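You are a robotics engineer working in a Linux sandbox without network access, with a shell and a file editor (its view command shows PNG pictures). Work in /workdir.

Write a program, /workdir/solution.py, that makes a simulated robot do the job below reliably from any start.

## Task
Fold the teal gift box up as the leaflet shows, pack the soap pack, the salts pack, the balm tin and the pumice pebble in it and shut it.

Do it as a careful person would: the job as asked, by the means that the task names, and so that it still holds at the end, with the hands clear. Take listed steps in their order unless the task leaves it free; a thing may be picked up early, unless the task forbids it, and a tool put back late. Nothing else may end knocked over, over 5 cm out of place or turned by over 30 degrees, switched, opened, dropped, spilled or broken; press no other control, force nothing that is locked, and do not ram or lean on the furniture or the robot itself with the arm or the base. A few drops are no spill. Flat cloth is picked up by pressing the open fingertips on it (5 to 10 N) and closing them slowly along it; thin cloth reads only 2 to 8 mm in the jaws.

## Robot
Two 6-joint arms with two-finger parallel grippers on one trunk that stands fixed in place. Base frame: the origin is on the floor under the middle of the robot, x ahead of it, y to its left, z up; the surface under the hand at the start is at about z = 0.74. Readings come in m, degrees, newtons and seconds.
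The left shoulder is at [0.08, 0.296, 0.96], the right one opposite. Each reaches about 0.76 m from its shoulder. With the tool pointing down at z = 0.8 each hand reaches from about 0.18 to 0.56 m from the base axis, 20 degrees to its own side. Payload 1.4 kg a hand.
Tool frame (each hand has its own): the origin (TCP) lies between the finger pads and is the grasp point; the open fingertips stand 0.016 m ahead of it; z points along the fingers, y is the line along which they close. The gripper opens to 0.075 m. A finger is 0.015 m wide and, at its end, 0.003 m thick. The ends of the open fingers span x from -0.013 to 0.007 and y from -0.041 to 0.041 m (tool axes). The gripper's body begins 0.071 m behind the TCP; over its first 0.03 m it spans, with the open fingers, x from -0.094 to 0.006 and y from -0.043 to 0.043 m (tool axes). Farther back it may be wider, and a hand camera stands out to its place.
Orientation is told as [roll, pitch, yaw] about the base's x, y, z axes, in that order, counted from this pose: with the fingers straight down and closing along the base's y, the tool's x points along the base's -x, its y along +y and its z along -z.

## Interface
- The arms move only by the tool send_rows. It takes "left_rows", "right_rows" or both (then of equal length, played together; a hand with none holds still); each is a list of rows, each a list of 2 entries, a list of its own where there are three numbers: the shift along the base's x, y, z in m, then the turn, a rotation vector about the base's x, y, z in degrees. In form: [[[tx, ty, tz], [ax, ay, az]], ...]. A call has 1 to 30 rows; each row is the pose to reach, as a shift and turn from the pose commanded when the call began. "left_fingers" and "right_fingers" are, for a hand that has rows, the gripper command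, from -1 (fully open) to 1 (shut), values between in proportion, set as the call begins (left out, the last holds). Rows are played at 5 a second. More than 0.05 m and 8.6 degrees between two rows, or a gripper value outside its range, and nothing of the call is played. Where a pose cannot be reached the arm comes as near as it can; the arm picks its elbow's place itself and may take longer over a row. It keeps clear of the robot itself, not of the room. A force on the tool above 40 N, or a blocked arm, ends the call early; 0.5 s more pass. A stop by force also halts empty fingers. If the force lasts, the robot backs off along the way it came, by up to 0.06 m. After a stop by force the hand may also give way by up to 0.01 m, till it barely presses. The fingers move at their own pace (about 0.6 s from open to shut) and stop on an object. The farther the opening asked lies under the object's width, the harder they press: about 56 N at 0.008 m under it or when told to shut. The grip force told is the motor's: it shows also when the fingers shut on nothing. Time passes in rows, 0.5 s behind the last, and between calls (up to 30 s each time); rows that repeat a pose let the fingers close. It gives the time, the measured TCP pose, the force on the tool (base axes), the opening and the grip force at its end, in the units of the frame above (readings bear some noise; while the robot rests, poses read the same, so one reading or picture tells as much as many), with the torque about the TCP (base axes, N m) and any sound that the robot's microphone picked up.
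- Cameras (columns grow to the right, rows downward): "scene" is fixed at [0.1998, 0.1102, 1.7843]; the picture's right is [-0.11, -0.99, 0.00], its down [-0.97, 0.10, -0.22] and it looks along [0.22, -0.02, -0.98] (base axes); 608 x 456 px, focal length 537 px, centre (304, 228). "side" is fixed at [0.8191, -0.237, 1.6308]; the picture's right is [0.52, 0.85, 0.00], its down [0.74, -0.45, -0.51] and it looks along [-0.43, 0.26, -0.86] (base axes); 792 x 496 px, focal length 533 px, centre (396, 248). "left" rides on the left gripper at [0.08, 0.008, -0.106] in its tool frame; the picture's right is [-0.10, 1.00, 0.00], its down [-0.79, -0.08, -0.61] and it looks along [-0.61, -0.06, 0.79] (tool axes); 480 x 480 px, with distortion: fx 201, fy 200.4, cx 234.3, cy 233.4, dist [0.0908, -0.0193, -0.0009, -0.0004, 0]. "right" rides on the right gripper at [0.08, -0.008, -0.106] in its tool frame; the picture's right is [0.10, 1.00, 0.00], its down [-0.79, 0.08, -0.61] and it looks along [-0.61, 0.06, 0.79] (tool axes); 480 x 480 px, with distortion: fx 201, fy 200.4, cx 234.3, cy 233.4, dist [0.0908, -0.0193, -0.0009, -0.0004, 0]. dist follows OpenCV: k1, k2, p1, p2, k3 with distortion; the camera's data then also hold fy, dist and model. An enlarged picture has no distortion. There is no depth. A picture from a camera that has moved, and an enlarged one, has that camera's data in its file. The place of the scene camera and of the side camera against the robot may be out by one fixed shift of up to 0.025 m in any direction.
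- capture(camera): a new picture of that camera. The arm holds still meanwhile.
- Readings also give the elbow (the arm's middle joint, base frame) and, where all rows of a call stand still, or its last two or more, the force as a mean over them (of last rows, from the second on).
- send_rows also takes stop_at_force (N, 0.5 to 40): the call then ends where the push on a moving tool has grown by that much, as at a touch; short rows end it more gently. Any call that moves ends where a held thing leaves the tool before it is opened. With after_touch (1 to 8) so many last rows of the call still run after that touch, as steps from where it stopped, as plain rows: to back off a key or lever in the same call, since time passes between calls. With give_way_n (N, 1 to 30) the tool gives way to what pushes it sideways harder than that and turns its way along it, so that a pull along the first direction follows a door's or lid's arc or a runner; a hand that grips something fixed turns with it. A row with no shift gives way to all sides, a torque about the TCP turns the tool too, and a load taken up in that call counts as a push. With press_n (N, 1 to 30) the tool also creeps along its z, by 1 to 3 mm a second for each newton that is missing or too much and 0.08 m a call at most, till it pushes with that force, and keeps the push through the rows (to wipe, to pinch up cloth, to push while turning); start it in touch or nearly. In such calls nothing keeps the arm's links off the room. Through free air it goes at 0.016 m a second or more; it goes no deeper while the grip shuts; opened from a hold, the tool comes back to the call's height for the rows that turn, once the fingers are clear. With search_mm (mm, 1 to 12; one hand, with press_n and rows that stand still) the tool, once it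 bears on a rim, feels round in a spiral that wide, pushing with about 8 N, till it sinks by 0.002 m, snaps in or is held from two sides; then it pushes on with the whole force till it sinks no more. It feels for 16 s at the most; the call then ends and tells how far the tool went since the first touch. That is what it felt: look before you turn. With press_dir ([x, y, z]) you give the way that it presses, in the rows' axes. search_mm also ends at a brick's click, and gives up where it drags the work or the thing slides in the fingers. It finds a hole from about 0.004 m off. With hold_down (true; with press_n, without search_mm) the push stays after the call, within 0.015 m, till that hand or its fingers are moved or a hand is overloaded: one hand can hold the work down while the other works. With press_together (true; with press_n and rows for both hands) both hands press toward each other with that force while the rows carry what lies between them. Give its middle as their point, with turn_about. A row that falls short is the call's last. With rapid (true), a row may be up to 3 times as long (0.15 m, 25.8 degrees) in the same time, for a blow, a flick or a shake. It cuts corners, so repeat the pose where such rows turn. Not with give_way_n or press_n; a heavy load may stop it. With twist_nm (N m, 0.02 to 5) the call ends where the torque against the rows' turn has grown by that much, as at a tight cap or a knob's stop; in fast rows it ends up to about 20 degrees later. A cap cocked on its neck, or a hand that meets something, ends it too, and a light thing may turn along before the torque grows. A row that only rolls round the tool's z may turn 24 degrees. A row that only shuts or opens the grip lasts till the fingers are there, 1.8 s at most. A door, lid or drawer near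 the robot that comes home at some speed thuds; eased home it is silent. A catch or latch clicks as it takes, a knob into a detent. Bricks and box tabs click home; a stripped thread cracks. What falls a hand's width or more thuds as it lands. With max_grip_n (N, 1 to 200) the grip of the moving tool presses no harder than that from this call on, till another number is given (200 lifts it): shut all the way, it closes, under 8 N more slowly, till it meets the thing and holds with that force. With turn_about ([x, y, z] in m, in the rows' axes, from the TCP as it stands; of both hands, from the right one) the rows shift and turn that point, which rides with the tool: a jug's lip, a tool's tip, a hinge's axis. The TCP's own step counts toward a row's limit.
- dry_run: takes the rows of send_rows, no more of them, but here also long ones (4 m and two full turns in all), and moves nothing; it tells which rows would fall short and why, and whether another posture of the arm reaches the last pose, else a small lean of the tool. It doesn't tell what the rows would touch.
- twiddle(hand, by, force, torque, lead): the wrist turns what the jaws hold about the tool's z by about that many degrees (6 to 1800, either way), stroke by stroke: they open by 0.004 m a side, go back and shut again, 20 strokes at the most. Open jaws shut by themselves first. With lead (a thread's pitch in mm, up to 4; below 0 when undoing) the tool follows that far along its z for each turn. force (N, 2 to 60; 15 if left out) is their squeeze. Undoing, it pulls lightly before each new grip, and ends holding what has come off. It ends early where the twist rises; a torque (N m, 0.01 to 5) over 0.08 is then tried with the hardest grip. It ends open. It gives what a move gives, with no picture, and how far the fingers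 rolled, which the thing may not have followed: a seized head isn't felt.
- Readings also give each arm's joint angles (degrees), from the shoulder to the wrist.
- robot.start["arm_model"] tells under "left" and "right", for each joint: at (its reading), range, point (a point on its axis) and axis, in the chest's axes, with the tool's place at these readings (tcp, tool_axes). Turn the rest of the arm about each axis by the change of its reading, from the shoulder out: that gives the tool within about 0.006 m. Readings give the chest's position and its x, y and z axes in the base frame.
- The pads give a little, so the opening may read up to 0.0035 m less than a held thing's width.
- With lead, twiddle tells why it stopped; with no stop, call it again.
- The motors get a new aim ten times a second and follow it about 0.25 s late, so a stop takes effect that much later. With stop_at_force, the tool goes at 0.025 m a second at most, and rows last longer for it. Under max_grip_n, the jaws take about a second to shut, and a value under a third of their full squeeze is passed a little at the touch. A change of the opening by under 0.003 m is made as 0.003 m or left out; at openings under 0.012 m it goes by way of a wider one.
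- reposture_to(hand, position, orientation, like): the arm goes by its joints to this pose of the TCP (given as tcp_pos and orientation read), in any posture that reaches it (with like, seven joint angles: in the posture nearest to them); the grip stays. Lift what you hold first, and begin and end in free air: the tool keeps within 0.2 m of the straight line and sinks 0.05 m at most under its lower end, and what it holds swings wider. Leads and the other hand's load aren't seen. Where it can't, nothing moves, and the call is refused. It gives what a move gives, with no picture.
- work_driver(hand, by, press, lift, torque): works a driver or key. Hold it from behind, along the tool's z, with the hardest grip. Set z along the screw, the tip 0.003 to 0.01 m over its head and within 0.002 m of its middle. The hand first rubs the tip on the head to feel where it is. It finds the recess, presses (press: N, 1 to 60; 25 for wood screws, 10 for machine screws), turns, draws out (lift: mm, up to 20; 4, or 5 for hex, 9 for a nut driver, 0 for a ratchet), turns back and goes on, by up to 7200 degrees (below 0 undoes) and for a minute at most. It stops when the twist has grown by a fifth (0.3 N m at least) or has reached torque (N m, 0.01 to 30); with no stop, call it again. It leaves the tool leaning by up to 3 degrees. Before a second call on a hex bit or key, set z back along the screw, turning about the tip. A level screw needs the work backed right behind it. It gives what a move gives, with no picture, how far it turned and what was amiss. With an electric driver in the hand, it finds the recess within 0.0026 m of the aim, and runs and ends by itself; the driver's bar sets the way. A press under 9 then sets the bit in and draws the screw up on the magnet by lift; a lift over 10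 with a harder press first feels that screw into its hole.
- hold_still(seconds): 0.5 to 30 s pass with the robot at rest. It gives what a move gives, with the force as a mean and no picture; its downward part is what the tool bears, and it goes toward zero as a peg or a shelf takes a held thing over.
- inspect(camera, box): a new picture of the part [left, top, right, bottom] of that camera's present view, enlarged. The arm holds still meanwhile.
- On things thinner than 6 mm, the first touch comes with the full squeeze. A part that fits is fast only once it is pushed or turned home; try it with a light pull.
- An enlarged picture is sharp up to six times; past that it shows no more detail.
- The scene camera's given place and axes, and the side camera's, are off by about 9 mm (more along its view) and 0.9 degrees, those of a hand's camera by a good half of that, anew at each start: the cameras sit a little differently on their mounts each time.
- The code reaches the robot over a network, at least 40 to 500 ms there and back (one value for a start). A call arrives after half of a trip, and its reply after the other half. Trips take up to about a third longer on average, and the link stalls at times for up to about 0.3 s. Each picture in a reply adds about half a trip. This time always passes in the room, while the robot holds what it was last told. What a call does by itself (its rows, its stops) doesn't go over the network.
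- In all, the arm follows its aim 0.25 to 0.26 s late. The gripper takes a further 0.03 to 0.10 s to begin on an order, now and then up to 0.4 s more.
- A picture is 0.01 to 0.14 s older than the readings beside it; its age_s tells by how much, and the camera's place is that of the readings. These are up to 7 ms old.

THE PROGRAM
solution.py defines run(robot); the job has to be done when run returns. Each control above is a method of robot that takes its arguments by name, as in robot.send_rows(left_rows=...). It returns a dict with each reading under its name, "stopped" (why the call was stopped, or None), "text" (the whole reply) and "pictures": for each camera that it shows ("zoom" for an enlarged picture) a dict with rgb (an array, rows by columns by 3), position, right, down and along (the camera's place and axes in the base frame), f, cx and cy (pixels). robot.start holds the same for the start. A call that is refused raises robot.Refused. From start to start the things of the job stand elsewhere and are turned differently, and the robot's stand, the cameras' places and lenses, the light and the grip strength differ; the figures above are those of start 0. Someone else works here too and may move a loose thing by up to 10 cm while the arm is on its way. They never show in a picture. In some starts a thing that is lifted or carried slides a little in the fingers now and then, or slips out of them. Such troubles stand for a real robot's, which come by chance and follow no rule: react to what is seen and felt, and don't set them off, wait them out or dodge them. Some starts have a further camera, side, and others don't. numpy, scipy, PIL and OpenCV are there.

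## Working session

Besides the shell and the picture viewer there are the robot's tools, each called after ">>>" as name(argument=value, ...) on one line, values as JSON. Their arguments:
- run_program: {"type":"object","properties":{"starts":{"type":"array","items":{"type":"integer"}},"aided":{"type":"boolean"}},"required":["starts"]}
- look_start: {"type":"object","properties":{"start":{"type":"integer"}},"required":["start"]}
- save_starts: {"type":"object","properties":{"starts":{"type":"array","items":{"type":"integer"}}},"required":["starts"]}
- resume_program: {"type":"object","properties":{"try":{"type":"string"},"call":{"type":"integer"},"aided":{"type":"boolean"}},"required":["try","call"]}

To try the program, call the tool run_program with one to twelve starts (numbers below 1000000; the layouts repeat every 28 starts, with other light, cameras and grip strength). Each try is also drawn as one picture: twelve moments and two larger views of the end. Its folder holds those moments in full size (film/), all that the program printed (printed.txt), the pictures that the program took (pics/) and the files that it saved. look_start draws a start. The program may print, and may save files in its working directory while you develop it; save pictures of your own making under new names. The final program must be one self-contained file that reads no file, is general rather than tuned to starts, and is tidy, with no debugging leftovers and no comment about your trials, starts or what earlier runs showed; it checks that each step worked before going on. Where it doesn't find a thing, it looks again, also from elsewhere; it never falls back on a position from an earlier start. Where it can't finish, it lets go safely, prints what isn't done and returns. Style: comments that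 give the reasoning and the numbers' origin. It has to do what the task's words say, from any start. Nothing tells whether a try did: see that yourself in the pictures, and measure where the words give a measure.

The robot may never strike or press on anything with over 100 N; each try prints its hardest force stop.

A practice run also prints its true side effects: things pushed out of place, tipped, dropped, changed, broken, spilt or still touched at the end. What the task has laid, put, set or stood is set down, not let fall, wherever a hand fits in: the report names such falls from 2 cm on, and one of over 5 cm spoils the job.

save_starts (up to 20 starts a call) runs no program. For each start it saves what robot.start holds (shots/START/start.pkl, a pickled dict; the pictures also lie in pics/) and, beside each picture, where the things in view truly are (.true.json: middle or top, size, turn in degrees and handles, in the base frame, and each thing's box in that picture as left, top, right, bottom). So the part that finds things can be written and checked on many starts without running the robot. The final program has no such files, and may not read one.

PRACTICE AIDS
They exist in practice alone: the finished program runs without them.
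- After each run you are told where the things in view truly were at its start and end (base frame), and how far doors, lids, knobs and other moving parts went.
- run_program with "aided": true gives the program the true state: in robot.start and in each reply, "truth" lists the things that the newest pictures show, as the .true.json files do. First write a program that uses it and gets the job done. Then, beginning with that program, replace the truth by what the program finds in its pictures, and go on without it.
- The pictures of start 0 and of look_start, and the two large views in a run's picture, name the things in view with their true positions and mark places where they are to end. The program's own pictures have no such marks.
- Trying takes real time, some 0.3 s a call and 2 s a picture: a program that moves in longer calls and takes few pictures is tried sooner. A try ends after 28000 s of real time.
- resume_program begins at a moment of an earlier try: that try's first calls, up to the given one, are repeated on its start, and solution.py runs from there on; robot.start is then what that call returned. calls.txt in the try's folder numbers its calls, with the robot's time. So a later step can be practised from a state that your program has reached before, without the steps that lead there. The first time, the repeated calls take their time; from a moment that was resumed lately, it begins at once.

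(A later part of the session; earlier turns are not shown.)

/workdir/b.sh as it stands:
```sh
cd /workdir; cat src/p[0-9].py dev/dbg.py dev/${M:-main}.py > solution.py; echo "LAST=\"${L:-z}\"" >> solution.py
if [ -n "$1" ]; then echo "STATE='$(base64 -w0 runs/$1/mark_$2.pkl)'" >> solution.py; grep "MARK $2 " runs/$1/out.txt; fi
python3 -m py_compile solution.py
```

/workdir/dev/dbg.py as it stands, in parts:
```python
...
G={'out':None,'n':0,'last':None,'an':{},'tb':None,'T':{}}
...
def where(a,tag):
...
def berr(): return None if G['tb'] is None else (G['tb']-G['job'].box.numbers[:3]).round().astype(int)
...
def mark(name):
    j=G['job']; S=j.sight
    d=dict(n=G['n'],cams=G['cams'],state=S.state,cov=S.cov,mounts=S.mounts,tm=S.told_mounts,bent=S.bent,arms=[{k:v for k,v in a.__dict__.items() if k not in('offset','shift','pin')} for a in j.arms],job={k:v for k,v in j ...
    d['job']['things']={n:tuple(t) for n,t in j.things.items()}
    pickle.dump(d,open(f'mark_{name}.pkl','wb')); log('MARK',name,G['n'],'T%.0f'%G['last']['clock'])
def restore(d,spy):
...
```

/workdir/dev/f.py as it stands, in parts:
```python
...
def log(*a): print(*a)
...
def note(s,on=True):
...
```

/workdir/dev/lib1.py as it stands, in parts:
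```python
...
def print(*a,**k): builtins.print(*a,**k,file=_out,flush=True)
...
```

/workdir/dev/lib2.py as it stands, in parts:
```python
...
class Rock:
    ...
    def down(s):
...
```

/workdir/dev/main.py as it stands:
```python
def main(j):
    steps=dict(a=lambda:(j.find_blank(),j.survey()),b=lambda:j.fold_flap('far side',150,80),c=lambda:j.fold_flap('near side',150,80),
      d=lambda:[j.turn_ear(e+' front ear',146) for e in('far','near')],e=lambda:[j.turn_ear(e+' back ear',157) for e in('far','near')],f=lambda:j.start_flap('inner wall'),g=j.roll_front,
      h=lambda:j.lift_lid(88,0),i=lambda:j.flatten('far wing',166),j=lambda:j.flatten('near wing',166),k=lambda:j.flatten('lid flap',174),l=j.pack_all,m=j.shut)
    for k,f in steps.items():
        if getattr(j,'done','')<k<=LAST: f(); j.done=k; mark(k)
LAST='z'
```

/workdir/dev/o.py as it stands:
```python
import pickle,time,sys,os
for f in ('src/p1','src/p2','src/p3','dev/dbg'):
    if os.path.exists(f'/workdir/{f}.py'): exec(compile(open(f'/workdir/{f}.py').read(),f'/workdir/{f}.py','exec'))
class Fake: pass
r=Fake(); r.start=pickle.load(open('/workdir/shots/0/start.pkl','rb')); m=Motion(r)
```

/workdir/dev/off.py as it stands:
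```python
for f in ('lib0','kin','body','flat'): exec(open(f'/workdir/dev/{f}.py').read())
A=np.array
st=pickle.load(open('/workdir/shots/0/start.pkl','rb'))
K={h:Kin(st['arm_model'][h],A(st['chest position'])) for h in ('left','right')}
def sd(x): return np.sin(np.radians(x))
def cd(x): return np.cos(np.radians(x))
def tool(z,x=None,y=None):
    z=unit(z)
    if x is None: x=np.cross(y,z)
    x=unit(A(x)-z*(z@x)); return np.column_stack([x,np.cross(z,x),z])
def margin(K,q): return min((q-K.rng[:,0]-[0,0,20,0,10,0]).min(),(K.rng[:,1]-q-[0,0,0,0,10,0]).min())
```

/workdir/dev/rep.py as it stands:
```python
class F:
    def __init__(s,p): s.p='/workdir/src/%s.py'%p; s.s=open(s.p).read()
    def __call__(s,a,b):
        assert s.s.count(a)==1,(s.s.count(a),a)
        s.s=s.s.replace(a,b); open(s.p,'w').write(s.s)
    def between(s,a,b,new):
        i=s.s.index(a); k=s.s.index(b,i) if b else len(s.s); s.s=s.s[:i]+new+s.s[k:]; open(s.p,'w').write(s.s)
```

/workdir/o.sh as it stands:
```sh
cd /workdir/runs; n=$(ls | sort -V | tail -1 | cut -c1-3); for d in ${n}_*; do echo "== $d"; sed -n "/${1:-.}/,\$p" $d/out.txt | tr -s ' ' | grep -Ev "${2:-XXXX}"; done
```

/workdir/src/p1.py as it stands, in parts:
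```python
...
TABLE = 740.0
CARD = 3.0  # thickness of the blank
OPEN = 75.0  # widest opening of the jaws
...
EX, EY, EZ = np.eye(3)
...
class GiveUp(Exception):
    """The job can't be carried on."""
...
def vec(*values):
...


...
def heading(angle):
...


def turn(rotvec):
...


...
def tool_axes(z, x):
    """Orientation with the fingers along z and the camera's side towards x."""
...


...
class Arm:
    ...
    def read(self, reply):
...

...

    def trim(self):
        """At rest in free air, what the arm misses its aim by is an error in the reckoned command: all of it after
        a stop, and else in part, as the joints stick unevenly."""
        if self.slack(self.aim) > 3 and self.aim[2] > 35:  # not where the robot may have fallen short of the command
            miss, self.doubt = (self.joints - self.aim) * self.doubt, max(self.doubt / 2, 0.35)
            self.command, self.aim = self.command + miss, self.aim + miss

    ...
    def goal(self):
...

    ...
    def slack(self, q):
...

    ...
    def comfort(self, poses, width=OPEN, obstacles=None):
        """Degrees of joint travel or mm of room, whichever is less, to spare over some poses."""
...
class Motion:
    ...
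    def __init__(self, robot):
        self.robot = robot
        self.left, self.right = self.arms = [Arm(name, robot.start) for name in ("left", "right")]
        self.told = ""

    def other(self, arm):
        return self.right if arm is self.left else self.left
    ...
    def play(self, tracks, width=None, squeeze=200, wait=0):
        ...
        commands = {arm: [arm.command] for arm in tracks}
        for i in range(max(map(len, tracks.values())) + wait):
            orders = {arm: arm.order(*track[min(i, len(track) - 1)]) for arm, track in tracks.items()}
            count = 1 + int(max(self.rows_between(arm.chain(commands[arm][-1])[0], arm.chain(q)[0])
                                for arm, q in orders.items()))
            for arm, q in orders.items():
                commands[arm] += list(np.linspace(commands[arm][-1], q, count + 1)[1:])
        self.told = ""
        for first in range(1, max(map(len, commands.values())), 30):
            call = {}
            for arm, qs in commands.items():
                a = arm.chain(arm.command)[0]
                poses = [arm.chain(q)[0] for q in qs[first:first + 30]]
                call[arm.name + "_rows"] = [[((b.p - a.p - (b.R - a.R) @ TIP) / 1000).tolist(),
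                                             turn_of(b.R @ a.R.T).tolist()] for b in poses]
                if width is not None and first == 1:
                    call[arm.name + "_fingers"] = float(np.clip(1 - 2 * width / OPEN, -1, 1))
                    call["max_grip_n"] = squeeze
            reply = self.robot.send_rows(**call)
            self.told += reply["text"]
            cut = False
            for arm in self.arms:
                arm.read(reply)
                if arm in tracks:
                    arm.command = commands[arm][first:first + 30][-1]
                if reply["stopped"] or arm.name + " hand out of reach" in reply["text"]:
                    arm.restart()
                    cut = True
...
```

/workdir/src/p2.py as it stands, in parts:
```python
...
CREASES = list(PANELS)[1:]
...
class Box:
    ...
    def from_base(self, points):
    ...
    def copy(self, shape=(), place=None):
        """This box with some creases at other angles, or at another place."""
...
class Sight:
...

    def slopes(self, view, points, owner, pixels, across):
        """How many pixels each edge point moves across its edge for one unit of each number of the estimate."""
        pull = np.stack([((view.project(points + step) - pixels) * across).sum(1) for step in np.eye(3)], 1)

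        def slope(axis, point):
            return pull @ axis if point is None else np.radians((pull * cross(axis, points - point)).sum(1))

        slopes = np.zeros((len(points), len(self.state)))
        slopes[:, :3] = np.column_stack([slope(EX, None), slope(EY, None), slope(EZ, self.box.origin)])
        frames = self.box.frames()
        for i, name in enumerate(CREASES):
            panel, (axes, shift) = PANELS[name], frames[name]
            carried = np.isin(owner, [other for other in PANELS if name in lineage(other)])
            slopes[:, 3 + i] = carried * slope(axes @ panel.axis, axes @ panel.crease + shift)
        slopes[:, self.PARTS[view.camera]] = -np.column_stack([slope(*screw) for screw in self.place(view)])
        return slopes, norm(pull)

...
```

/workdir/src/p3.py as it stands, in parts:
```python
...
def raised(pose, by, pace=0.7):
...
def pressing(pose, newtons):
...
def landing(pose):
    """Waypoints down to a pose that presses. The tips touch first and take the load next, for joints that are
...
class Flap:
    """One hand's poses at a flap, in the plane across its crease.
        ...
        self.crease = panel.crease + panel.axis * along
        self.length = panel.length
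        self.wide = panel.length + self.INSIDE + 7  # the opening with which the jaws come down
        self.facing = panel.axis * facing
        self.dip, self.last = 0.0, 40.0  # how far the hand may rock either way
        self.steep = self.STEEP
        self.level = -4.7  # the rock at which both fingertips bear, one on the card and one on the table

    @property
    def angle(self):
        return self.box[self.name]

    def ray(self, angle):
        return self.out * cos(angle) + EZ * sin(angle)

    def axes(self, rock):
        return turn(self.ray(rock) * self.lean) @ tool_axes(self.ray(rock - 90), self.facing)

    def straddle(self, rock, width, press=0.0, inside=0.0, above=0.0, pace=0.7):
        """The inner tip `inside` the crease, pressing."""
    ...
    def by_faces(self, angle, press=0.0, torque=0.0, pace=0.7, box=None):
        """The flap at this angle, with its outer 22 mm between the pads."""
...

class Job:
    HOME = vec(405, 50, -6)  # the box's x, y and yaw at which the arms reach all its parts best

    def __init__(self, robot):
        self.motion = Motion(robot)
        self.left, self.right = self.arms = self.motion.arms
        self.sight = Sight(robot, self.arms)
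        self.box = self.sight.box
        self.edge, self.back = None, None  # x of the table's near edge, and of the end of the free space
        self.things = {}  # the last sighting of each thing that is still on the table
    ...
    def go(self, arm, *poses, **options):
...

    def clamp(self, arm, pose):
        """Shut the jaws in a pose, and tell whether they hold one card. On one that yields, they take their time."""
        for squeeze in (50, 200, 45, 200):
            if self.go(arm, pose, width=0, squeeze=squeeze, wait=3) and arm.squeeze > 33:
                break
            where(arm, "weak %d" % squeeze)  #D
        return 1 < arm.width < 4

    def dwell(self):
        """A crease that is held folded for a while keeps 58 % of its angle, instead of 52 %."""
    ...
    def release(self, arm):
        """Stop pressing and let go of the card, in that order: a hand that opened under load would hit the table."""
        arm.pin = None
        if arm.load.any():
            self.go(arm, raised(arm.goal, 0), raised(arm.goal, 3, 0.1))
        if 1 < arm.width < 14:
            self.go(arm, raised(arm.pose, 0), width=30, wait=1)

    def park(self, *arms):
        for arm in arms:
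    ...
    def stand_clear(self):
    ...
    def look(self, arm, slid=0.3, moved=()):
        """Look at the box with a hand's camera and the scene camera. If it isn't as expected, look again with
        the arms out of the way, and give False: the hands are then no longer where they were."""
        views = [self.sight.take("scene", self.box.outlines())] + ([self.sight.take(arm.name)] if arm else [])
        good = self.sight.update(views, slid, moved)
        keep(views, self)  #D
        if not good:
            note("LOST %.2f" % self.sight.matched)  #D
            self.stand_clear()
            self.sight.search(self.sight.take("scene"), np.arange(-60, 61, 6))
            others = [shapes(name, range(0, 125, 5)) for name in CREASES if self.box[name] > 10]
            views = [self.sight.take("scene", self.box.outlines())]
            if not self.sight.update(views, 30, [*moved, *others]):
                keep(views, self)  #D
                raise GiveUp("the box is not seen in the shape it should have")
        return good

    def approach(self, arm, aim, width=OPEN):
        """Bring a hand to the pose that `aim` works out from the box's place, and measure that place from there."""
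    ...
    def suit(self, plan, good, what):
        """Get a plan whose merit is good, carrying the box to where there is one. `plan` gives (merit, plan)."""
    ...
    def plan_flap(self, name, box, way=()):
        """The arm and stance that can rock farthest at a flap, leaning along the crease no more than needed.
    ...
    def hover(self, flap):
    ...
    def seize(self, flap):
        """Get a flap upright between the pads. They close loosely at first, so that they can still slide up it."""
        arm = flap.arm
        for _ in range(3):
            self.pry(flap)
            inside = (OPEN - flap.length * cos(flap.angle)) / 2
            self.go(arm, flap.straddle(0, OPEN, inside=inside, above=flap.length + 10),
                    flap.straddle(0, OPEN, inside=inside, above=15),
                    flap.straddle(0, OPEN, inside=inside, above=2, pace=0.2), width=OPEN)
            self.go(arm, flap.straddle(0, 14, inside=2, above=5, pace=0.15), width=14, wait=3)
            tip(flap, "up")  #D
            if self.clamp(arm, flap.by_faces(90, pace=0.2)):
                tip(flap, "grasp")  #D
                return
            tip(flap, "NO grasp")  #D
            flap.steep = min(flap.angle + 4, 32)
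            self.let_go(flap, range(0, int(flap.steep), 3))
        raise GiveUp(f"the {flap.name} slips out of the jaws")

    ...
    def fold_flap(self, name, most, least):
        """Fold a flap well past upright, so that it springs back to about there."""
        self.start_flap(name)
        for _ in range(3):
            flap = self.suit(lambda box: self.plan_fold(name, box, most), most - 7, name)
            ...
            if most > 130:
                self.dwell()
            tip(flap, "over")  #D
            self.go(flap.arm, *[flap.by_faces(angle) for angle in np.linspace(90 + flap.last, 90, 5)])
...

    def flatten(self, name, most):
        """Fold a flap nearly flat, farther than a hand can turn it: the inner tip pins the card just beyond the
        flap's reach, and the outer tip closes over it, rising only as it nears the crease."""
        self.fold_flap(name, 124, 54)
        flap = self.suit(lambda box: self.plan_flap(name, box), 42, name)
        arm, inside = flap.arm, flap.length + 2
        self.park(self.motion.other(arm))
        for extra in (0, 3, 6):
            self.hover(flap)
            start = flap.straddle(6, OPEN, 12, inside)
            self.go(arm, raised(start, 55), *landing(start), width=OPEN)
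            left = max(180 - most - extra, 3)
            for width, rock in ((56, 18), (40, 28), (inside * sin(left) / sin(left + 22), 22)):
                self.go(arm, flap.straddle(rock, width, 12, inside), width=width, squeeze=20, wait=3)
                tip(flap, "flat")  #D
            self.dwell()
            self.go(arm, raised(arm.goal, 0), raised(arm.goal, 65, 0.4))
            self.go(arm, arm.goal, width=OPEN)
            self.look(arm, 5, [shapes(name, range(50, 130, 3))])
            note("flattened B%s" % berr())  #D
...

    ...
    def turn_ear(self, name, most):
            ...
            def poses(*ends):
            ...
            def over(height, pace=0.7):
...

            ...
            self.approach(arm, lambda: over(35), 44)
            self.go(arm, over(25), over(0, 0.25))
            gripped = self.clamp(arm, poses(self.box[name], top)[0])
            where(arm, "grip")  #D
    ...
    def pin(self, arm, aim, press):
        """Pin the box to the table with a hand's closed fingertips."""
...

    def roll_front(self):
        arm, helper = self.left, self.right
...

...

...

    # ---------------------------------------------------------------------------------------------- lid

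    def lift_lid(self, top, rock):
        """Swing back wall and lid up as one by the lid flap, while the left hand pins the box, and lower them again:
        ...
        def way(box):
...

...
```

```bash
cd /workdir && head -3 runs/068_start0/track.txt | cut -c1-250; python3 - <<'E'
import numpy as np
np.set_printoptions(precision=1,suppress=True,linewidth=200)
for l in open('runs/068_start0/track.txt').readlines()[:26]:
    w=l.split(); v=np.array(w[4:],float).reshape(-1,6)
    print(w[0][:7],w[1],w[2],'%.0f'%float(w[3]),'q',v[0][1:4].round(),'c-a',v[1][1:4],'j-a',v[2][1:4],'s',v[3][1:4])
E
```

```text
travel 251 1 0.0 -5.29 65.73 45.43 66.64 -0.46 18.44 0.42 1.3 0.7 -1.0 -0.85 0.8 -0.15 2.32 -1.31 0.61 -0.04 0.22 1.0 1.0 1.0 -1.0 -1.0 1.0
seize 254 1 0.0 -5.54 68.13 48.6 61.05 -0.45 18.09 0.27 1.3 0.7 -1.0 -0.43 -0.8 0.0 -2.23 0.89 -0.49 -0.0 -0.36 0.65 1.0 1.0 -1.0 -0.51 -1.0
seize 255 1 0.0 -7.13 66.21 51.71 59.86 -0.45 16.5 -0.42 -1.7 0.7 -1.0 -0.43 -0.8 -0.24 -1.49 0.36 -0.4 0.09 -0.2 -1.0 -1.0 1.0 -1.0 -0.51 -1.0
travel 251 1 0 q [66. 45. 67.] c-a [ 1.3  0.7 -1. ] j-a [ 2.3 -1.3  0.6] s [ 1.  1. -1.]
seize 254 1 0 q [68. 49. 61.] c-a [ 1.3  0.7 -1. ] j-a [-2.2  0.9 -0.5] s [ 1.  1. -1.]
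seize 255 1 0 q [66. 52. 60.] c-a [-1.7  0.7 -1. ] j-a [-1.5  0.4 -0.4] s [-1.  1. -1.]
clamp 256 1 0 q [64. 52. 62.] c-a [-1.7  0.3  1. ] j-a [-1.5 -0.1  0.5] s [-1.   0.6  1. ]
let_go 257 1 0 q [63. 52. 62.] c-a [-1.7 -0.1  1. ] j-a [-0.9 -0.   0.7] s [-1. -0.  1.]
let_go 258 1 0 q [62. 46. 70.] c-a [-1.7 -0.9  1. ] j-a [-1.2 -0.3  0.4] s [-1. -1.  1.]
travel 261 1 0 q [62. 52. 63.] c-a [ 1.3  0.7 -1. ] j-a [-1.4 -0.4  0.1] s [ 1.  1. -1.]
seize 264 1 0 q [65. 55. 58.] c-a [ 1.3  0.7 -1. ] j-a [-1.6  0.7 -0.3] s [ 1.  1. -1.]
clamp 266 1 0 q [62. 57. 59.] c-a [ 1.3 -0.3  1. ] j-a [ 0.2 -0.1  0.5] s [ 1.  -0.3  1. ]
clamp 267 1 0 q [62. 57. 59.] c-a [ 1.3 -0.3  1. ] j-a [0.1 0.1 0.3] s [ 1.  -0.3  1. ]
clamp 268 1 0 q [62. 57. 59.] c-a [ 1.3 -0.3  1. ] j-a [0.1 0.1 0.3] s [ 1.  -0.3  1. ]
clamp 269 1 0 q [62. 57. 59.] c-a [ 1.3 -0.3  1. ] j-a [ 0.2 -0.1  0.4] s [ 1.  -0.3  1. ]
let_go 270 1 0 q [62. 57. 60.] c-a [ 1.3 -0.5  1. ] j-a [ 0.2 -0.3  0.7] s [ 1.  -0.6  1. ]
let_go 271 1 0 q [59. 52. 67.] c-a [-1.7 -0.9  1. ] j-a [ 0.1  0.5 -0.8] s [-1. -1.  1.]
travel 274 1 0 q [63. 52. 64.] c-a [ 1.3  0.7 -1. ] j-a [-0.4 -0.1 -0.1] s [ 1.  1. -1.]
bite 277 1 13 q [66. 54. 58.] c-a [ 2.   1.2 -2.8] j-a [ 0.4 -0.8  0.5] s [-1.  -0.4  1. ]
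bite 278 1 12 q [65. 55. 58.] c-a [ 2.   2.3 -4.6] j-a [ 0.2 -0.4 -0.1] s [-1.  1. -1.]
stroke 279 1 12 q [67. 66. 47.] c-a [ 4.8  0.6 -2.4] j-a [-0.7 -2.7  1.7] s [ 1. -1.  1.]
stroke 280 1 3 q [67. 66. 47.] c-a [ 2.2 -0.5  0.1] j-a [-0.  -3.4  2. ] s [ 1. -1.  1.]
stroke 281 1 0 q [67. 66. 47.] c-a [ 1.3 -0.9  1. ] j-a [-1.  -4.5  3. ] s [ 1. -1.  1.]
stroke 282 1 0 q [64. 66. 49.] c-a [-1.7 -0.1  1. ] j-a [ 0.7 -4.   1. ] s [-1.   0.1  1. ]
seize 285 1 0 q [70. 46. 63.] c-a [ 1.3  0.7 -1. ] j-a [ 0.2 -0.8  0.7] s [ 1.  1. -1.]
seize 286 1 0 q [68. 47. 62.] c-a [-1.7  0.7 -1. ] j-a [ 0.8 -1.9  1. ] s [-1.  1. -1.]
clamp 287 1 0 q [67. 47. 64.] c-a [-1.7 -0.9  1. ] j-a [ 1.3 -1.3  0.7] s [-1. -1.  1.]
fold_fl 288 1 8 q [85. 34. 74.] c-a [ 3.7  0.  -2.9] j-a [ 0.6 -7.3  4.2] s [ 1. -1.  1.]
fold_fl 290 1 0 q [67. 47. 64.] c-a [ 1.3 -0.9  1. ] j-a [ 0.4 -0.4 -0.2] s [ 1. -1.  1.]
```

```bash
cd /workdir && grep -n "told" src/p1.py src/p3.py dev/f.py dev/off.py | grep -v told_ ; cat > /tmp/e.py <<'E'
exec(open('/workdir/dev/rep.py').read())
rep=F('p1')
rep('''        self.told = ""

    def other''','''        self.clicks = 0  # heard so far

    def other''')
rep('''        self.told = ""
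        for first''','''        for first''')
rep('''self.told += reply["text"]''','''self.clicks += reply["text"].count("click")''')
rep.between('    def trim(self):','    @property\n    def base','''    def trim(self, part=None):
        """At rest in free air, what the arm misses its aim by is an error in the reckoned command: all of it after
        a stop or a slow descent, and else in part, as the joints stick unevenly."""
        if self.slack(self.aim) > 3 and self.aim[2] > 35:  # not where the robot may have fallen short of the command
            miss, self.doubt = (self.joints - self.aim) * (part or self.doubt), max(self.doubt / 2, 0.3)
            self.command, self.aim = self.command + miss, self.aim + miss

''')
rep=F('p3')
rep('''    def clamp(self, arm, pose):''','''    def sink(self, arm, *poses, **options):
        """Come down slowly to the last pose, in free air, and learn the arm's error for the rest of the way."""
        self.go(arm, *poses[:-1], poses[-1]._replace(pace=0.22), wait=1, **options)
        arm.trim(0.9)

    def clamp(self, arm, pose):''')
rep('''            self.go(arm, flap.straddle(0, OPEN, inside=inside, above=flap.length + 10),
                    flap.straddle(0, OPEN, inside=inside, above=15),
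                    flap.straddle(0, OPEN, inside=inside, above=2, pace=0.2), width=OPEN)
''','''            low = flap.straddle(0, OPEN, inside=inside, above=2, pace=0.2)
            self.sink(arm, raised(low, flap.length + 8), raised(low, 14), width=OPEN)
            self.go(arm, low)
''')
rep('''            self.go(arm, over(25), over(0, 0.25))
''','''            self.sink(arm, over(30), over(5))
''')
rep('''class Job:
''','''class Front:
    """The hands' poses for rolling the front. Places are in the box frame, and pushes go along its y."""

    BRACE = 27.0  # the right hand's opening as a brace, which brings its upper tip 18 mm above the floor

    def __init__(self, box):
        self.box = box
        self.flap = Flap(box, "inner wall", None, -30, -1, 0)
        self.leaning = Flap(box, "inner wall", None, -30, -1, 29)  # lets the left wrist rock outward

    def lifted(self, angle, push=0.0):
        """The left hand holds the inner wall by its faces, with the front wall at this angle."""
        pose = self.flap.by_faces(90 - 0.35 * angle, box=self.box.copy({"front wall": angle}), pace=0.4)
        return pose._replace(load=np.r_[self.box.axes @ self.flap.ray(angle + 90) * push, 0, 0, 0])

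    def thumb(self, y, z, width, rock=0.0, push=0.0, press=0.0):
        """The left hand straddles the front; the place is that of its outer tip."""
        tip = vec(-55, y, z)
        middle = tip - self.flap.ray(rock) * width / 2
        return self.box.pose(middle, self.leaning.axes(rock), vec(0, -push, -press), tip, pace=0.4)

    def brace(self, x, y, z, width=BRACE, push=0.0, press=0.0):
        """The right hand, leaning away from the left one; the place is that of its lower tip."""
        axes = turn(EX * 42) @ tool_axes(vec(-0.07 if width else 0.15, 0, -1), heading(205))
        tip = vec(x, y, z)
        return self.box.pose(tip + axes[:, 1] * width / 2, axes, vec(0, push, -press), tip, pace=0.3)

    def ridge(self, y, z, press=0.0):
        """The left hand's closed fingertips, straight down: only along the fingers can a hand press hard."""
        return self.box.pose(vec(-55, y, z), tool_axes(-EZ, -EY), -EZ * press)


class Job:
''')
rep.between('    def roll_front(self):','    # ---------------------------------------------------------------------------------------------- lid','''    def plan_roll(self, box):
        front = Front(box)
        left = [front.lifted(0), front.lifted(60, 3), front.thumb(175, 60, OPEN, -45), front.thumb(93, 15, 10),
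                front.ridge(84, 50, 30)]
        right = [front.brace(-20, -20, CARD, 0), front.brace(32, 62, CARD)]
        return min(self.left.comfort(left), self.right.comfort(right)), front

    def lift_front(self, front):
        """Break the front wall's crease by pulling on the inner wall, so that a fingertip gets under the wall."""
        arm = front.flap.arm = self.left
        self.seize(front.flap)
        self.go(arm, *[front.lifted(angle, 4 if angle < 20 else 2) for angle in np.linspace(0, 54, 7)], wait=5)
        where(arm, "front up")  #D
        self.go(arm, front.lifted(44), front.lifted(30))
        self.go(arm, raised(arm.pose, 0), width=OPEN, wait=1)
        self.go(arm, arm.goal._replace(p=arm.goal.p - 45 * arm.goal.R[:, 2]),
                self.box.pose(vec(0, 135, 105), front.flap.axes(-20)), front.thumb(175, 60, OPEN, -45))
        rests = itertools.product(range(0, 50, 5), range(55, 100, 7))
        return self.look(arm, 5, [[{"front wall": a, "inner wall": b} for a, b in rests]])

    def gather_front(self, front):
        """The outer fingertip pushes the front wall upright. The inner one then hangs over the inner wall, and
        folds it down over the ears as the jaws close and the hand rocks upright, till all three are pinched."""
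        arm, thumb = self.left, front.thumb
        self.approach(arm, lambda: thumb(175, 60, OPEN, -45))
        where(arm, "rest")  #D
        self.go(arm, *[thumb(y, z, OPEN, -45, push)
                       for y, z, push in ((175, 10, 0), (135, 10, 0), (118, 24, 3), (107, 31, 5), (90, 33, 6))], wait=1)
        self.go(arm, thumb(90, 33, 50, -45, 6), width=50, wait=1)
        self.go(arm, thumb(90, 33, 30, -42, 6, 2), width=30, wait=1)
        where(arm, "B2")  #D
        self.go(arm, thumb(90, 33, 30, -20, 5, 5), thumb(90, 31, 30, 0, 4, 6), thumb(90, 22, 30, 0, 3, 8), wait=1)
        self.go(arm, thumb(90, 15, 17, 0, 1, 7), width=17, wait=2)
        self.go(arm, thumb(88, 15, 10, 0, 0, 6), width=0, squeeze=50, wait=5)
        where(arm, "D")  #D
        return 2 * CARD < arm.width < 4 * CARD

    def latch_front(self, front):
        """The pinched roll leans inward, with its tabs above the slots. The right hand takes over, one tip against
        the inner wall and the other pinning the floor, and the left one presses the ridge down."""
        arm, helper = self.left, self.right
        arm.pin = pressing(arm.pose, 8)
        self.go(arm, arm.pin)
        wall = self.box.from_base(arm.pose.p)[1]
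        self.release(helper)
        self.go(helper, raised(helper.goal, 20))
        self.go(helper, front.brace(32, wall - 50, 14), front.brace(32, wall - 22, 10, push=2), width=front.BRACE, wait=2)
        foot = self.box.from_base(helper.pose.p - helper.pose.R[:, 1] * front.BRACE / 2)[1]
        helper.pin = front.brace(32, foot, CARD, push=3, press=14)
        self.go(helper, front.brace(32, foot, -3, push=2.5), front.brace(32, foot, CARD, push=3, press=7), helper.pin, wait=1)
        where(helper, "stop")  #D
        wall = self.box.from_base(arm.pose.p)[1]
        self.release(arm)
        self.go(arm, raised(arm.goal, 60, 0.4), front.ridge(wall, 78))
        self.go(arm, front.ridge(wall - 2, 72), width=0, wait=3)
        self.go(arm, *landing(front.ridge(wall - 2, 54, 8)))
        for press in (15, 22, 27, 32, 37):  # the tabs click at about 20 N, and are fully home at 35
            on = self.go(arm, front.ridge(wall - 3, 51, press), wait=2)
            where(arm, "press %d" % press)  #D
            if not on or arm.pose.p[2] < TABLE + 25:
                break
        self.go(arm, front.ridge(wall - 3, 53, 8))
        self.release(helper)
        self.go(helper, front.brace(32, foot - 50, 25))
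        self.release(arm)
        self.go(arm, raised(arm.goal, 30))

    def roll_front(self):
        """Raise the front wall, and roll the inner wall over the ears till its tabs click into the floor's slots."""
        creases = "front wall", "wall top", "inner wall"
        self.fold_flap("inner wall", 150, 72)
        for attempt in range(6):
            front, clicks = self.suit(self.plan_roll, 5, "front wall"), self.motion.clicks
            self.pin(self.right, lambda: front.brace(-20, -20, CARD, 0), 22)
            if self.box["front wall"] < 20 and not (self.lift_front(front) and self.box["front wall"] >= 20):
                continue
            if self.gather_front(front):
                self.latch_front(front)
            else:
                self.release(self.left)
                self.go(self.left, self.left.goal, width=OPEN, wait=1)
            self.stand_clear()
            rests = [(90, 90, 90), *itertools.product(range(30, 70, 6), (5, 35), range(60, 100, 8))]
            self.look(None, 10, [[dict(zip(creases, angles)) for angles in rests]])
            note("rolled B%s" % berr())  #D
            if self.box["front wall"] > 78 and (self.motion.clicks > clicks or attempt > 0):
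                self.sight.fix([*creases, *(end + part for end in ("far", "near") for part in (" side", " front ear"))])
                return
        raise GiveUp("the inner wall's tabs do not go into their slots")

''')
rep('''self.go(arm, raised(arm.pose, 0), width=30, wait=1)

    def park''','''self.go(arm, raised(arm.pose, 0), width=40, wait=2)

    def park''')
rep=F('p2')
rep('''    def slopes(self''','''    def fix(self, creases):
        """These creases are locked at a right angle from now on."""
        for name in creases:
            i = 3 + CREASES.index(name)
            self.cov[i], self.cov[:, i], self.cov[i, i], self.state[i] = 0, 0, 0.1, 90
            self.bent.discard(name)

    def slopes(self''')
E
python3 /tmp/e.py; cat dev/f.py | cut -c1-260
```

```text
src/p1.py:246:        self.told = ""
src/p1.py:280:        self.told = ""
src/p1.py:292:            self.told += reply["text"]
# offline kinematic run: python3 dev/f.py START...   (no physics, no pictures)
exec(open('/workdir/dev/o.py').read()); exec(open('/workdir/dev/main.py').read())
import json; G["an"]={}
def log(*a): print(*a)
VERBOSE=V='-v' in sys.argv
def note(s,on=True):
    if on and (V or s.startswith(('route','hold'))): print('  ',s)
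tip=where=snap=mark=keep=seen=lambda *a,**k:None
def play(self,tracks,width=None,squeeze=200,wait=0):
    for a,t in tracks.items():
        sl=min(a.slack(q) for q,_ in t); cl=min(a.clearance(q+a.wound(q,l),a.width,self.other(a).present_balls()) for q,l in t[::2])
        if sl<-1 or cl<-3: print('   !!',[f.name+':%d'%f.lineno for f in traceback.extract_stack() if f.name not in('go','move','play','main','<module>')],'slack %.0f clear %.0f'%(sl,cl))
        a.joints=a.aim=a.command=t[-1][0]; a.squeeze=50; a.load=t[-1][1]
        if width is not None: a.width=max(width,48 if squeeze==GENTLE and width==0 else 2.5)
    G['t']+=(len(t)+wait)/5+.8; return True
Motion.play=play
def look(self,arm,slid=0,moved=()):
    who=traceback.extract_stack()[-2].name; up=sys._getframe(2).f_locals
    for sh in moved:
        for n in sh[0]:
            self.box[n]={'pry':30,'let_go':4 if n=='back wall' else .56*up.get('most',85),'turn_ear':.56*G.get('top',0) if 'ear' in n else 84,'flatten':98}.get(who,sh[len(sh)//2][n])
    return True
Job.dwell=lambda s:None; Sight.take=lambda *a:None; Sight.update=lambda *a:None
def find_things(*a): return G['job'].things
_r=Job.roll_front
def rf(s):
    _r(s)
    for n in('front wall','wall top','inner wall','far side','near side','far front ear','near front ear'): s.box[n]=90
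Job.roll_front=rf
_c=Job.carry
def carry(s,p): G['cs']=G.get('cs','')+' %s%s'%(sys._getframe(1).f_locals.get('what'),tuple(p)); _c(s,p)
Job.carry=carry; Job.look=look; Job.bite=lambda s,f,p:(f.dip,0)
for s in [int(a) for a in sys.argv[1:] if a.isdigit()]:
    r.start=pickle.load(open(f'shots/{s}/start.pkl','rb')); j=G['job']=Job(r); T={}; G['t']=0; G['packed']=set(); G['cs']=''
    for cam in('scene','side','left','right'):
        for k in (s,s+28):
            if os.path.exists(f:=f'shots/{k}/pics/000_{cam}.true.json'): T.update({t['name']:t for t in json.load(open(f))['things']})
    def fb():
        j.park(*j.arms); j.box.numbers[:3]=truebox({'truth':T.values()})[0]; j.back=j.box.numbers[0]+215; j.edge={0:202,1:213,5:257,6:270,7:255,13:205,14:267,15:319,22:258,25:309}.get(s,j.box.numbers[0]-185-s%4*15)
    def sv(): j.stand_clear(); j.things={n:Sighting(0,vec(*T[n]['centre'][:2],.74)*1000,T[n]['yaw']) for n in THINGS if n in T and n not in G['packed']}
    j.find_blank=fb; j.survey=sv
    try: main(j); print(s,'ok',j.edge,j.box.numbers[:3],'T%.0f'%G['t'],G.pop('cs',''))
    except GiveUp as e: print(s,'GIVEUP',e,j.edge,j.box.numbers[:3])
```

```bash
cd /workdir && cat > /tmp/e.py <<'E'
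exec(open('/workdir/dev/rep.py').read())
rep=F('p3')
rep('for name in CREASES if self.box[name] > 10]','for name in CREASES if name in self.sight.bent]')
s=open('dev/main.py').read()
s=s.replace("    for k,f in steps.items():","    if getattr(j,'done','')=='g': j.sight.fix(['front wall','wall top','inner wall','far side','near side','far front ear','near front ear'])\n    for k,f in steps.items():")
open('dev/main.py','w').write(s)
s=open('dev/f.py').read()
i=s.index('_r=Job.roll_front'); k=s.index('_c=Job.carry')
s=s[:i]+"_g=Job.gather_front\ndef gf(s,f): _g(s,f); s.motion.clicks+=2; return True\nJob.gather_front=gf\n"+s[k:]
s=s.replace("'flatten':98}","'flatten':98,'roll_front':90}")
open('dev/f.py','w').write(s)
E
python3 /tmp/e.py; python3 dev/f.py 0 | cut -c1-200; L=k ./b.sh 068_start0 g
```

```text
0 ok 202 [406.  50.  -6.] T644  inner wall(406, 85, -6) lid(406, 50, -6)
MARK g 346 T827
```

>>> resume_program(try="068_start0", call=346, aided=true)

```text
start 0: the program ran to its end; ended at 1066 s after 96 calls; force stops 0; side effects: none; picture: runs/069_start0/film.png
truly, at the start (base frame, m): teal gift box middle [0.386, 0.062, 0.741], turned -159.0 degrees; soap pack middle [0.326, 0.433, 0.751], turned -120.0 degrees; teal gift box inside top [0.387, 0.061, 0.743], turned -159.0 degrees; salts pack middle [0.531, -0.302, 0.751], turned -141.0 degrees; balm tin middle [0.316, -0.292, 0.75], turned 1.0 degrees; pumice pebble middle [0.446, 0.416, 0.751], turned 67.0 degrees; teal gift box inner wall middle [0.325, 0.221, 0.741], turned to 0.0 degrees (shut 90.0, open 0.0); teal gift box right back ear middle [0.311, -0.091, 0.741], turned to 0.0 degrees (shut 90.0, open 0.0); teal gift box wall top middle [0.335, 0.196, 0.741],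 turned to -0.0 degrees (shut 90.0, open 0.0); teal gift box front wall middle [0.344, 0.17, 0.741], turned to -0.0 degrees (shut 90.0, open 0.0); teal gift box right lid wing middle [0.361, -0.194, 0.741], turned to 0.0 degrees (shut 90.0, open 0.0); teal gift box back wall middle [0.428, -0.046, 0.741], turned to -0.0 degrees (shut 90.0, open 0.0); teal gift box right side middle [0.269, 0.017, 0.741], turned to 0.0 degrees (shut 90.0, open 0.0); teal gift box left front ear middle [0.461, 0.217, 0.741], turned to -0.0 degrees (shut 90.0, open 0.0); teal gift box right front ear middle [0.227, 0.126, 0.741], turned to -0.0 degrees (shut 90.0, open 0.0); teal gift box lid middle [0.468, -0.149, 0.741], turned to 0.0 degrees (shut 90.0, open 0.0)
truly, at the end (base frame, m): teal gift box middle [0.4, 0.091, 0.741], turned 149.0 degrees; soap pack middle [0.326, 0.433, 0.751], turned -120.0 degrees; teal gift box inside top [0.399, 0.089, 0.743], turned 149.0 degrees; salts pack middle [0.53, -0.307, 0.751], turned -146.0 degrees; balm tin middle [0.316, -0.292, 0.75], turned 1.0 degrees; pumice pebble middle [0.446, 0.416, 0.751], turned 67.0 degrees; teal gift box left lid wing middle [0.375, -0.159, 0.771], turned to 65.7 degrees (shut 90.0, open 0.0); teal gift box lid middle [0.285, -0.104, 0.753], turned to -3.1 degrees (shut 90.0, open 0.0); teal gift box lid flap middle [0.235, -0.19, 0.774], turned to 42.5 degrees (shut 90.0, open 0.0); teal gift box left back ear middle [0.42, -0.022, 0.766], turned to 93.1 degrees (shut 90.0, open 0.0); teal gift box back wall middle [0.341, -0.009, 0.744], turned to 7.0 degrees (shut 90.0, open 0.0); teal gift box right lid wing middle [0.184, -0.048, 0.754], turned to 0.2 degrees (shut 90.0, open 0.0); teal gift box right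 back ear middle [0.291, 0.053, 0.766], turned to 91.4 degrees (shut 90.0, open 0.0); teal gift box left side middle [0.488, 0.039, 0.766], turned to 89.3 degrees (shut 90.0, open 0.0); teal gift box right side middle [0.312, 0.142, 0.766], turned to 89.3 degrees (shut 90.0, open 0.0); teal gift box right front ear middle [0.382, 0.204, 0.766], turned to 89.6 degrees (shut 90.0, open 0.0)
truly, parts that move: teal gift box inner wall turns from 90 (shut) to 0 (open) degrees: 0 at the start, 0 to 122.8 on the way, 89.5 at the end; teal gift box right back ear turns from 90 (shut) to 0 (open) degrees: 0 at the start, 0 to 92.3 on the way, 91.4 at the end; teal gift box wall top turns from 90 (shut) to 0 (open) degrees: -0 at the start, -0 to 91 on the way, 89.6 at the end; teal gift box front wall turns from 90 (shut) to 0 (open) degrees: -0 at the start, -0.9 to 90.6 on the way, 89.4 at the end; teal gift box right lid wing turns from 90 (shut) to 0 (open) degrees: 0 at the start, 0 to 0.2 on the way, 0.2 at the end; teal gift box back wall turns from 90 (shut) to 0 (open) degrees: -0 at the start, -1.6 to 80.7 on the way, 7 at the end; teal gift box right side turns from 90 (shut) to 0 (open) degrees: 0 at the start, 0 to 89.3 on the way, 89.3 at the end; teal gift box left front ear turns from 90 (shut) to 0 (open) degrees: -0 at the start, -0 to 123.2 on the way, 89.6 at the end
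```

```bash
cd /workdir; ./o.sh | cut -c1-200
```

```text
== 069_start0
350 flap lid flap right c[ -30. -312.6] f[-1. 0.] lean 28 0..40 fw89/90 wt90/90 iw90/90 lf?/51 fs89/90 ffe90/90 fbe93/93 ns89/90 nfe90/90 nbe92/91
356 up w14 g2 t1 I(-0 9) lf70/51 fs?/90 ffe?/90 fbe?/93
357 grasp w2 g56 t0 I(-2 21) l3/-0 lf87/51
358 lifted r p[ -29 -104 235] e[ 1 -5 -6] w2.2 g56 F[ -3 -12 -7] B[ 5 -3 1] bw81/0 l8/-0 lf4/51 fbe93/93
364 free B[ 5 -3 0] bw5/4 lf44/43 nbe92/88
MARK h 365 T866
366 flap far wing right c[ 97. -260.] f[ 0. -1.] lean 0 0..60 fw?/90 wt?/90 iw?/90 fs89/90
370 down w66 g0 t-5 I(-18 -1) lf44/44 ffe90/90 nfe?/90
371 pinch -4.6 slid 9 w47 g8 t2 I(-9 -2) fW6/0
372 rock w29 g0 t21 I(-8 -2) 
378 down w66 g0 t-3 I(-17 -3) fW1/3
379 pinch -3.0 slid -0 w55 g3 t2 I(-17 -3) fW8/3
380 rock w28 g0 t21 I(-16 -3) 
386 down w66 g0 t-2 I(-18 -3) fW9/10
387 pinch -1.5 slid -2 w55 g5 t4 I(-20 -3) fW17/10
388 rock w36 g16 t53 I(-9 -9) fW66/10
 >> 389 row 4 (right): lost
393 flap far wing right c[ 97. -220.] f[ 0. -1.] lean 0 0..34 bw6/5 fW34/34
399 up w15 g5 t1 I(4 12) fW60/33
400 grasp w2 g56 t-0 I(-1 17) fW90/33
401 over w2 g56 t33 I(-12 11) fW124/33
406 free B[ 5 -3 0] bw7/8 fW66/66
411 flat w56 g0 t18 I(-42 -1) bw7/7 fW83/66
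412 flat w40 g0 t28 I(-39 -1) fW107/66
413 flat w18 g2 t23 I(-34 -2) fW114/66
418 flattened B[ 5 -3 0] bw12/11 lf44/43 fW66/67 nbe92/89
423 flat w56 g0 t18 I(-44 -1) bw10/11 lf44/44 fW85/66
424 flat w40 g0 t28 I(-42 -1) fW109/66
425 flat w16 g1 t23 I(-36 -1) fW113/66 nbe92/91
430 flattened B[ 6 -2 0] bw12/12 l-2/-0 lf44/43 fW66/68
435 flat w57 g0 t18 I(-45 0) bw10/11 lf44/44 fW84/66
436 flat w40 g0 t27 I(-44 0) fW112/66
437 flat w19 g2 t23 I(-38 -0) fW115/66
442 flattened B[ 5 -3 -1] bw7/7 lf42/42 ffe?/90 fW66/68 nfe90/90 nbe91/94
GIVEUP the far wing does not stay folded
```

```bash
cd /workdir && cat > /tmp/e.py <<'E'
exec(open('/workdir/dev/rep.py').read())
rep=F('p3')
rep.between('    def flatten(self','            self.dwell()\n            self.go(arm, raised(arm.goal, 0), raised(arm.goal, 65','''    def flatten(self, name, most):
        """Fold a flap nearly flat, farther than a hand can turn it: the inner tip pins the card just beyond the
        flap's reach, and the outer tip closes over it. That tip stays far from the crease, where it needs less
        force than the inner one's friction holds."""
        if self.box[name] < 54:
            self.fold_flap(name, 124, 54)
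        flap = self.suit(lambda box: self.plan_flap(name, box), 48, name)
        arm, inside, top = flap.arm, flap.length + 2, min(flap.last, 40)
        self.park(self.motion.other(arm))
        for extra in (0, 3, 6):
            self.hover(flap)
            start = flap.straddle(6, OPEN, 20, inside)
            self.sink(arm, raised(start, 60), raised(start, 40), width=OPEN)
            self.go(arm, *landing(start))
            last = np.interp(most + extra, (166, 176), (32, 10))  # by the height of the outer tip, 30 mm from the crease
            for width, rocks in ((56, (18, 24, 30)), (44, (top,)), (26, (top,)), (13, (top, last))):
                self.go(arm, *[flap.straddle(rock, width, 20, inside) for rock in rocks], width=width, squeeze=20, wait=2)
                tip(flap, "flat")  #D
''')
s=open('dev/main.py').read()
s=s.replace("h=lambda:j.lift_lid(88,0),i=lambda:j.flatten('far wing',166),j=lambda:j.flatten('near wing',166)","h=lambda:j.flatten('far wing',166),i=lambda:j.flatten('near wing',166),j=lambda:j.lift_lid(88,0)")
open('dev/main.py','w').write(s)
s=open('dev/dbg.py').read()
s=s.replace("log('MARK',name,G['n'],'T%.0f'%G['last']['clock'])","log('MARK',name,G['n'],'T%.0f'%G['last']['clock'],j.box.numbers[:3].round())")
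open('dev/dbg.py','w').write(s)
E
python3 /tmp/e.py; python3 dev/f.py 0 | cut -c1-200; L=m ./b.sh 068_start0 g
```

```text
0 ok 202 [406.  50.  -6.] T660  inner wall(406, 85, -6) lid(406, 50, -6)
MARK g 346 T827
```

>>> resume_program(try="068_start0", call=346, aided=true)

```text
start 0: the program ran to its end; ended at 1118 s after 133 calls; force stops 0; side effects: gift box is still touched; picture: runs/070_start0/film.png
truly, at the start (base frame, m): teal gift box middle [0.386, 0.062, 0.741], turned -159.0 degrees; soap pack middle [0.326, 0.433, 0.751], turned -120.0 degrees; teal gift box inside top [0.387, 0.061, 0.743], turned -159.0 degrees; salts pack middle [0.531, -0.302, 0.751], turned -141.0 degrees; balm tin middle [0.316, -0.292, 0.75], turned 1.0 degrees; pumice pebble middle [0.446, 0.416, 0.751], turned 67.0 degrees; teal gift box inner wall middle [0.325, 0.221, 0.741], turned to 0.0 degrees (shut 90.0, open 0.0); teal gift box right back ear middle [0.311, -0.091, 0.741], turned to 0.0 degrees (shut 90.0, open 0.0); teal gift box wall top middle [0.335, 0.196, 0.741], turned to -0.0 degrees (shut 90.0, open 0.0); teal gift box front wall middle [0.344, 0.17, 0.741], turned to -0.0 degrees (shut 90.0, open 0.0); teal gift box right lid wing middle [0.361, -0.194, 0.741], turned to 0.0 degrees (shut 90.0, open 0.0); teal gift box back wall middle [0.428, -0.046, 0.741], turned to -0.0 degrees (shut 90.0, open 0.0); teal gift box right side middle [0.269, 0.017, 0.741], turned to 0.0 degrees (shut 90.0, open 0.0); teal gift box left front ear middle [0.461, 0.217, 0.741], turned to -0.0 degrees (shut 90.0, open 0.0); teal gift box right front ear middle [0.227, 0.126, 0.741], turned to -0.0 degrees (shut 90.0, open 0.0); teal gift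 box lid middle [0.468, -0.149, 0.741], turned to 0.0 degrees (shut 90.0, open 0.0)
truly, at the end (base frame, m): teal gift box middle [0.468, 0.079, 0.741], turned 157.0 degrees; soap pack middle [0.326, 0.433, 0.751], turned -120.0 degrees; teal gift box inside top [0.467, 0.077, 0.743], turned 157.0 degrees; salts pack middle [0.53, -0.307, 0.751], turned -146.0 degrees; balm tin middle [0.316, -0.292, 0.75], turned 1.0 degrees; pumice pebble middle [0.446, 0.416, 0.751], turned 67.0 degrees; teal gift box lid flap middle [0.34, -0.223, 0.754], turned to 40.2 degrees (shut 90.0, open 0.0); teal gift box right side middle [0.374, 0.119, 0.766], turned to 89.3 degrees (shut 90.0, open 0.0); teal gift box right back ear middle [0.365, 0.028, 0.766], turned to 91.6 degrees (shut 90.0, open 0.0); teal gift box inner wall middle [0.501, 0.157, 0.766], turned to 89.6 degrees (shut 90.0, open 0.0); teal gift box back wall middle [0.423, -0.028, 0.742], turned to 0.1 degrees (shut 90.0, open 0.0); teal gift box front wall middle [0.504, 0.164, 0.766], turned to 89.4 degrees (shut 90.0, open 0.0); teal gift box right front ear middle [0.435, 0.189, 0.766], turned to 89.6 degrees (shut 90.0, open 0.0); teal gift box wall top middle [0.502, 0.16, 0.79], turned to 89.5 degrees (shut 90.0, open 0.0); teal gift box right lid wing middle [0.291, -0.095, 0.76], turned to 98.2 degrees (shut 90.0, open 0.0); teal gift box left back ear middle [0.503, -0.03, 0.766], turned to 93.1 degrees (shut 90.0, open 0.0)
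truly, parts that move: teal gift box inner wall turns from 90 (shut) to 0 (open) degrees: 0 at the start, 0 to 89.6 on the way, 89.6 at the end; teal gift box right back ear turns from 90 (shut) to 0 (open) degrees: 0 at the start, 0 to 91.7 on the way, 91.6 at the end; teal gift box wall top turns from 90 (shut) to 0 (open) degrees: -0 at the start, -0 to 89.6 on the way, 89.5 at the end; teal gift box front wall turns from 90 (shut) to 0 (open) degrees: -0 at the start, -0 to 89.4 on the way, 89.4 at the end; teal gift box right lid wing turns from 90 (shut) to 0 (open) degrees: 0 at the start, 0 to 163.5 on the way, 98.2 at the end; teal gift box back wall turns from 90 (shut) to 0 (open) degrees: -0 at the start, -1.4 to 0.1 on the way, 0.1 at the end; teal gift box right side turns from 90 (shut) to 0 (open) degrees: 0 at the start, 0 to 89.3 on the way, 89.3 at the end; teal gift box left front ear turns from 90 (shut) to 0 (open) degrees: -0 at the start, -0 to 89.6 on the way, 89.6 at the end
```

```bash
cd /workdir; ./o.sh | sed -E 's/ [a-zA-Z]+\?\/[-0-9]+//g' | cut -c1-170
```

```text
== 070_start0
346 flap far wing right c[ 97. -220.] f[ 0. -1.] lean 0 0..60
350 down w66 g0 t-4 I(-17 2) iw90/90 lf50/52 fs89/90 fbe93/93 ns89/90 nbe92/91
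351 pinch -4.6 slid 8 w46 g5 t2 I(-9 -1) fW5/0
352 rock w30 g0 t22 I(-6 -0) 
358 down w67 g0 t-2 I(-19 -2) fW6/10
359 pinch -1.5 slid -1 w57 g8 t3 I(-20 -2) fW11/10
360 rock w28 g0 t53 I(-10 -5) fW27/10
366 down w67 g0 t-2 I(-17 -2) fW27/23
367 pinch -1.5 slid 2 w46 g4 t-2 I(-15 -2) 
368 rock w33 g7 t53 I(-9 -3) fW84/23
373 flap far wing right c[ 97. -220.] f[ 0. -1.] lean 0 0..34 fW45/42
 >> 379 row 5 (right): lost
379 up w13 g3 t1 I(3 9) fW68/44
380 grasp w2 g56 t-1 I(-6 15) fW88/44
381 over w2 g56 t32 I(-17 7) fW122/44
386 free B[ 6 -2 0] fW65/64
392 flat w57 g0 t29 I(-41 -0) fW83/64
393 flat w43 g0 t39 I(-40 -1) fW108/64
394 flat w24 g0 t40 I(-40 -3) fW134/64
395 flat w11 g0 t33 I(-35 -1) fW161/64
400 flattened B[ 6 -2 0] fW97/98
MARK h 400 T949 [458. 82. -26.]
400 flap near wing right c[ -97. -260.] f[-0. -1.] lean 0 0..55 
404 down w66 g0 t-4 I(-18 0) fW97/97
405 pinch -4.7 slid 8 w49 g8 t2 I(-10 -2) nW6/-0
406 rock w38 g0 t22 I(-11 -1) 
412 down w66 g0 t-3 I(-18 0) 
413 pinch -4.1 slid 5 w54 g6 t3 I(-13 -2) nW8/1
414 rock w51 g8 t23 I(-14 -1) nW37/1
420 down w66 g1 t-1 I(-19 -2) nW14/15
421 pinch -1.5 slid -1 w58 g5 t4 I(-19 -2) nW23/15
422 rock w36 g9 t55 I(-6 -1) nW81/15
 >> 423 the right forearm leant on something, up to 5 N
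427 flap near wing right c[ -97. -260.] f[-0. -1.] lean 0 0..34 nW42/43
433 up w14 g2 t-1 I(-5 7) lf50/53 fW97/98 nbe92/92 nW65/42
434 grasp w2 g56 t-1 I(-6 19) nW85/42
435 over w2 g55 t33 I(-10 5) nW123/42
440 free B[ 6 -2 0] lf50/52 nW65/66
446 flat w54 g0 t30 I(-40 -2) nW90/66
447 flat w44 g0 t40 I(-39 -3) nW109/66
448 flat w25 g0 t40 I(-39 -2) nW136/66
449 flat w12 g0 t33 I(-35 -2) nW163/66
454 flattened B[ 6 -2 0] nbe92/91 nW98/99
MARK i 454 T1067 [462. 81. -23.]
459 flap lid flap right c[ -30. -312.6] f[-1. 0.] lean 28 0..40 fw89/90 wt90/90 ffe90/90 nfe90/90 nbe92/92
 >> 463 right hand out of reach, : row 3 (row 3: the robot's body; short by 0.009 m and 0.0 degrees)
 >> 464 right hand out of reach, : row 1 (row 1: the robot's body; short by 0.014 m and 1.0 degrees)
 >> 465 right hand out of reach, : row 1 (row 1: the robot's body; short by 0.012 m and 1.0 degrees)
465 up w14 g0 t0 I(8 41) lf50/51 nbe92/91 nW98/100
 >> 466 row 7 (right): blocked (hand on the robot's body)
466 weak 50 r p[ -44 -320 22] e[0 0 0] w0.0 g18 F[2 0 2] B[ 6 -2 0] 
 >> 468 row 8 (right): blocked (hand on the robot's body)
468 weak 200 r p[ -44 -320 22] e[0 0 0] w0.0 g18 F[2 0 2] B[ 6 -2 0] 
 >> 470 right hand out of reach, : row 2 (row 2: the robot's body; short by 0.005 m and 1.0 degrees)
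470 weak 45 r p[ -44 -320 22] e[0 0 0] w0.0 g18 F[ 3 -1 6] B[ 6 -2 0] 
 >> 471 row 8 (right): blocked (hand on the robot's body)
471 weak 200 r p[ -44 -319 22] e[0 0 0] w0.0 g19 F[1 0 4] B[ 6 -2 0] 
471 NO grasp w0 g19 t2 I(7 19) 
476 free B[ 6 -2 0] lf40/40
476 flap lid flap right c[ -30. -312.6] f[-1. 0.] lean 28 0..40 
 >> 477 right hand out of reach, : row 8 (row 8: the robot's body; short by 0.003 m and 0.0 degrees)
 >> 478 right hand out of reach, : row 6 (row 6: the robot's body; short by 0.004 m and 0.0 degrees)
 >> 479 right hand out of reach, : row 7 (row 7: the robot's body; short by 0.005 m and 0.0 degrees)
GIVEUP the right arm does not get to where it is needed
```

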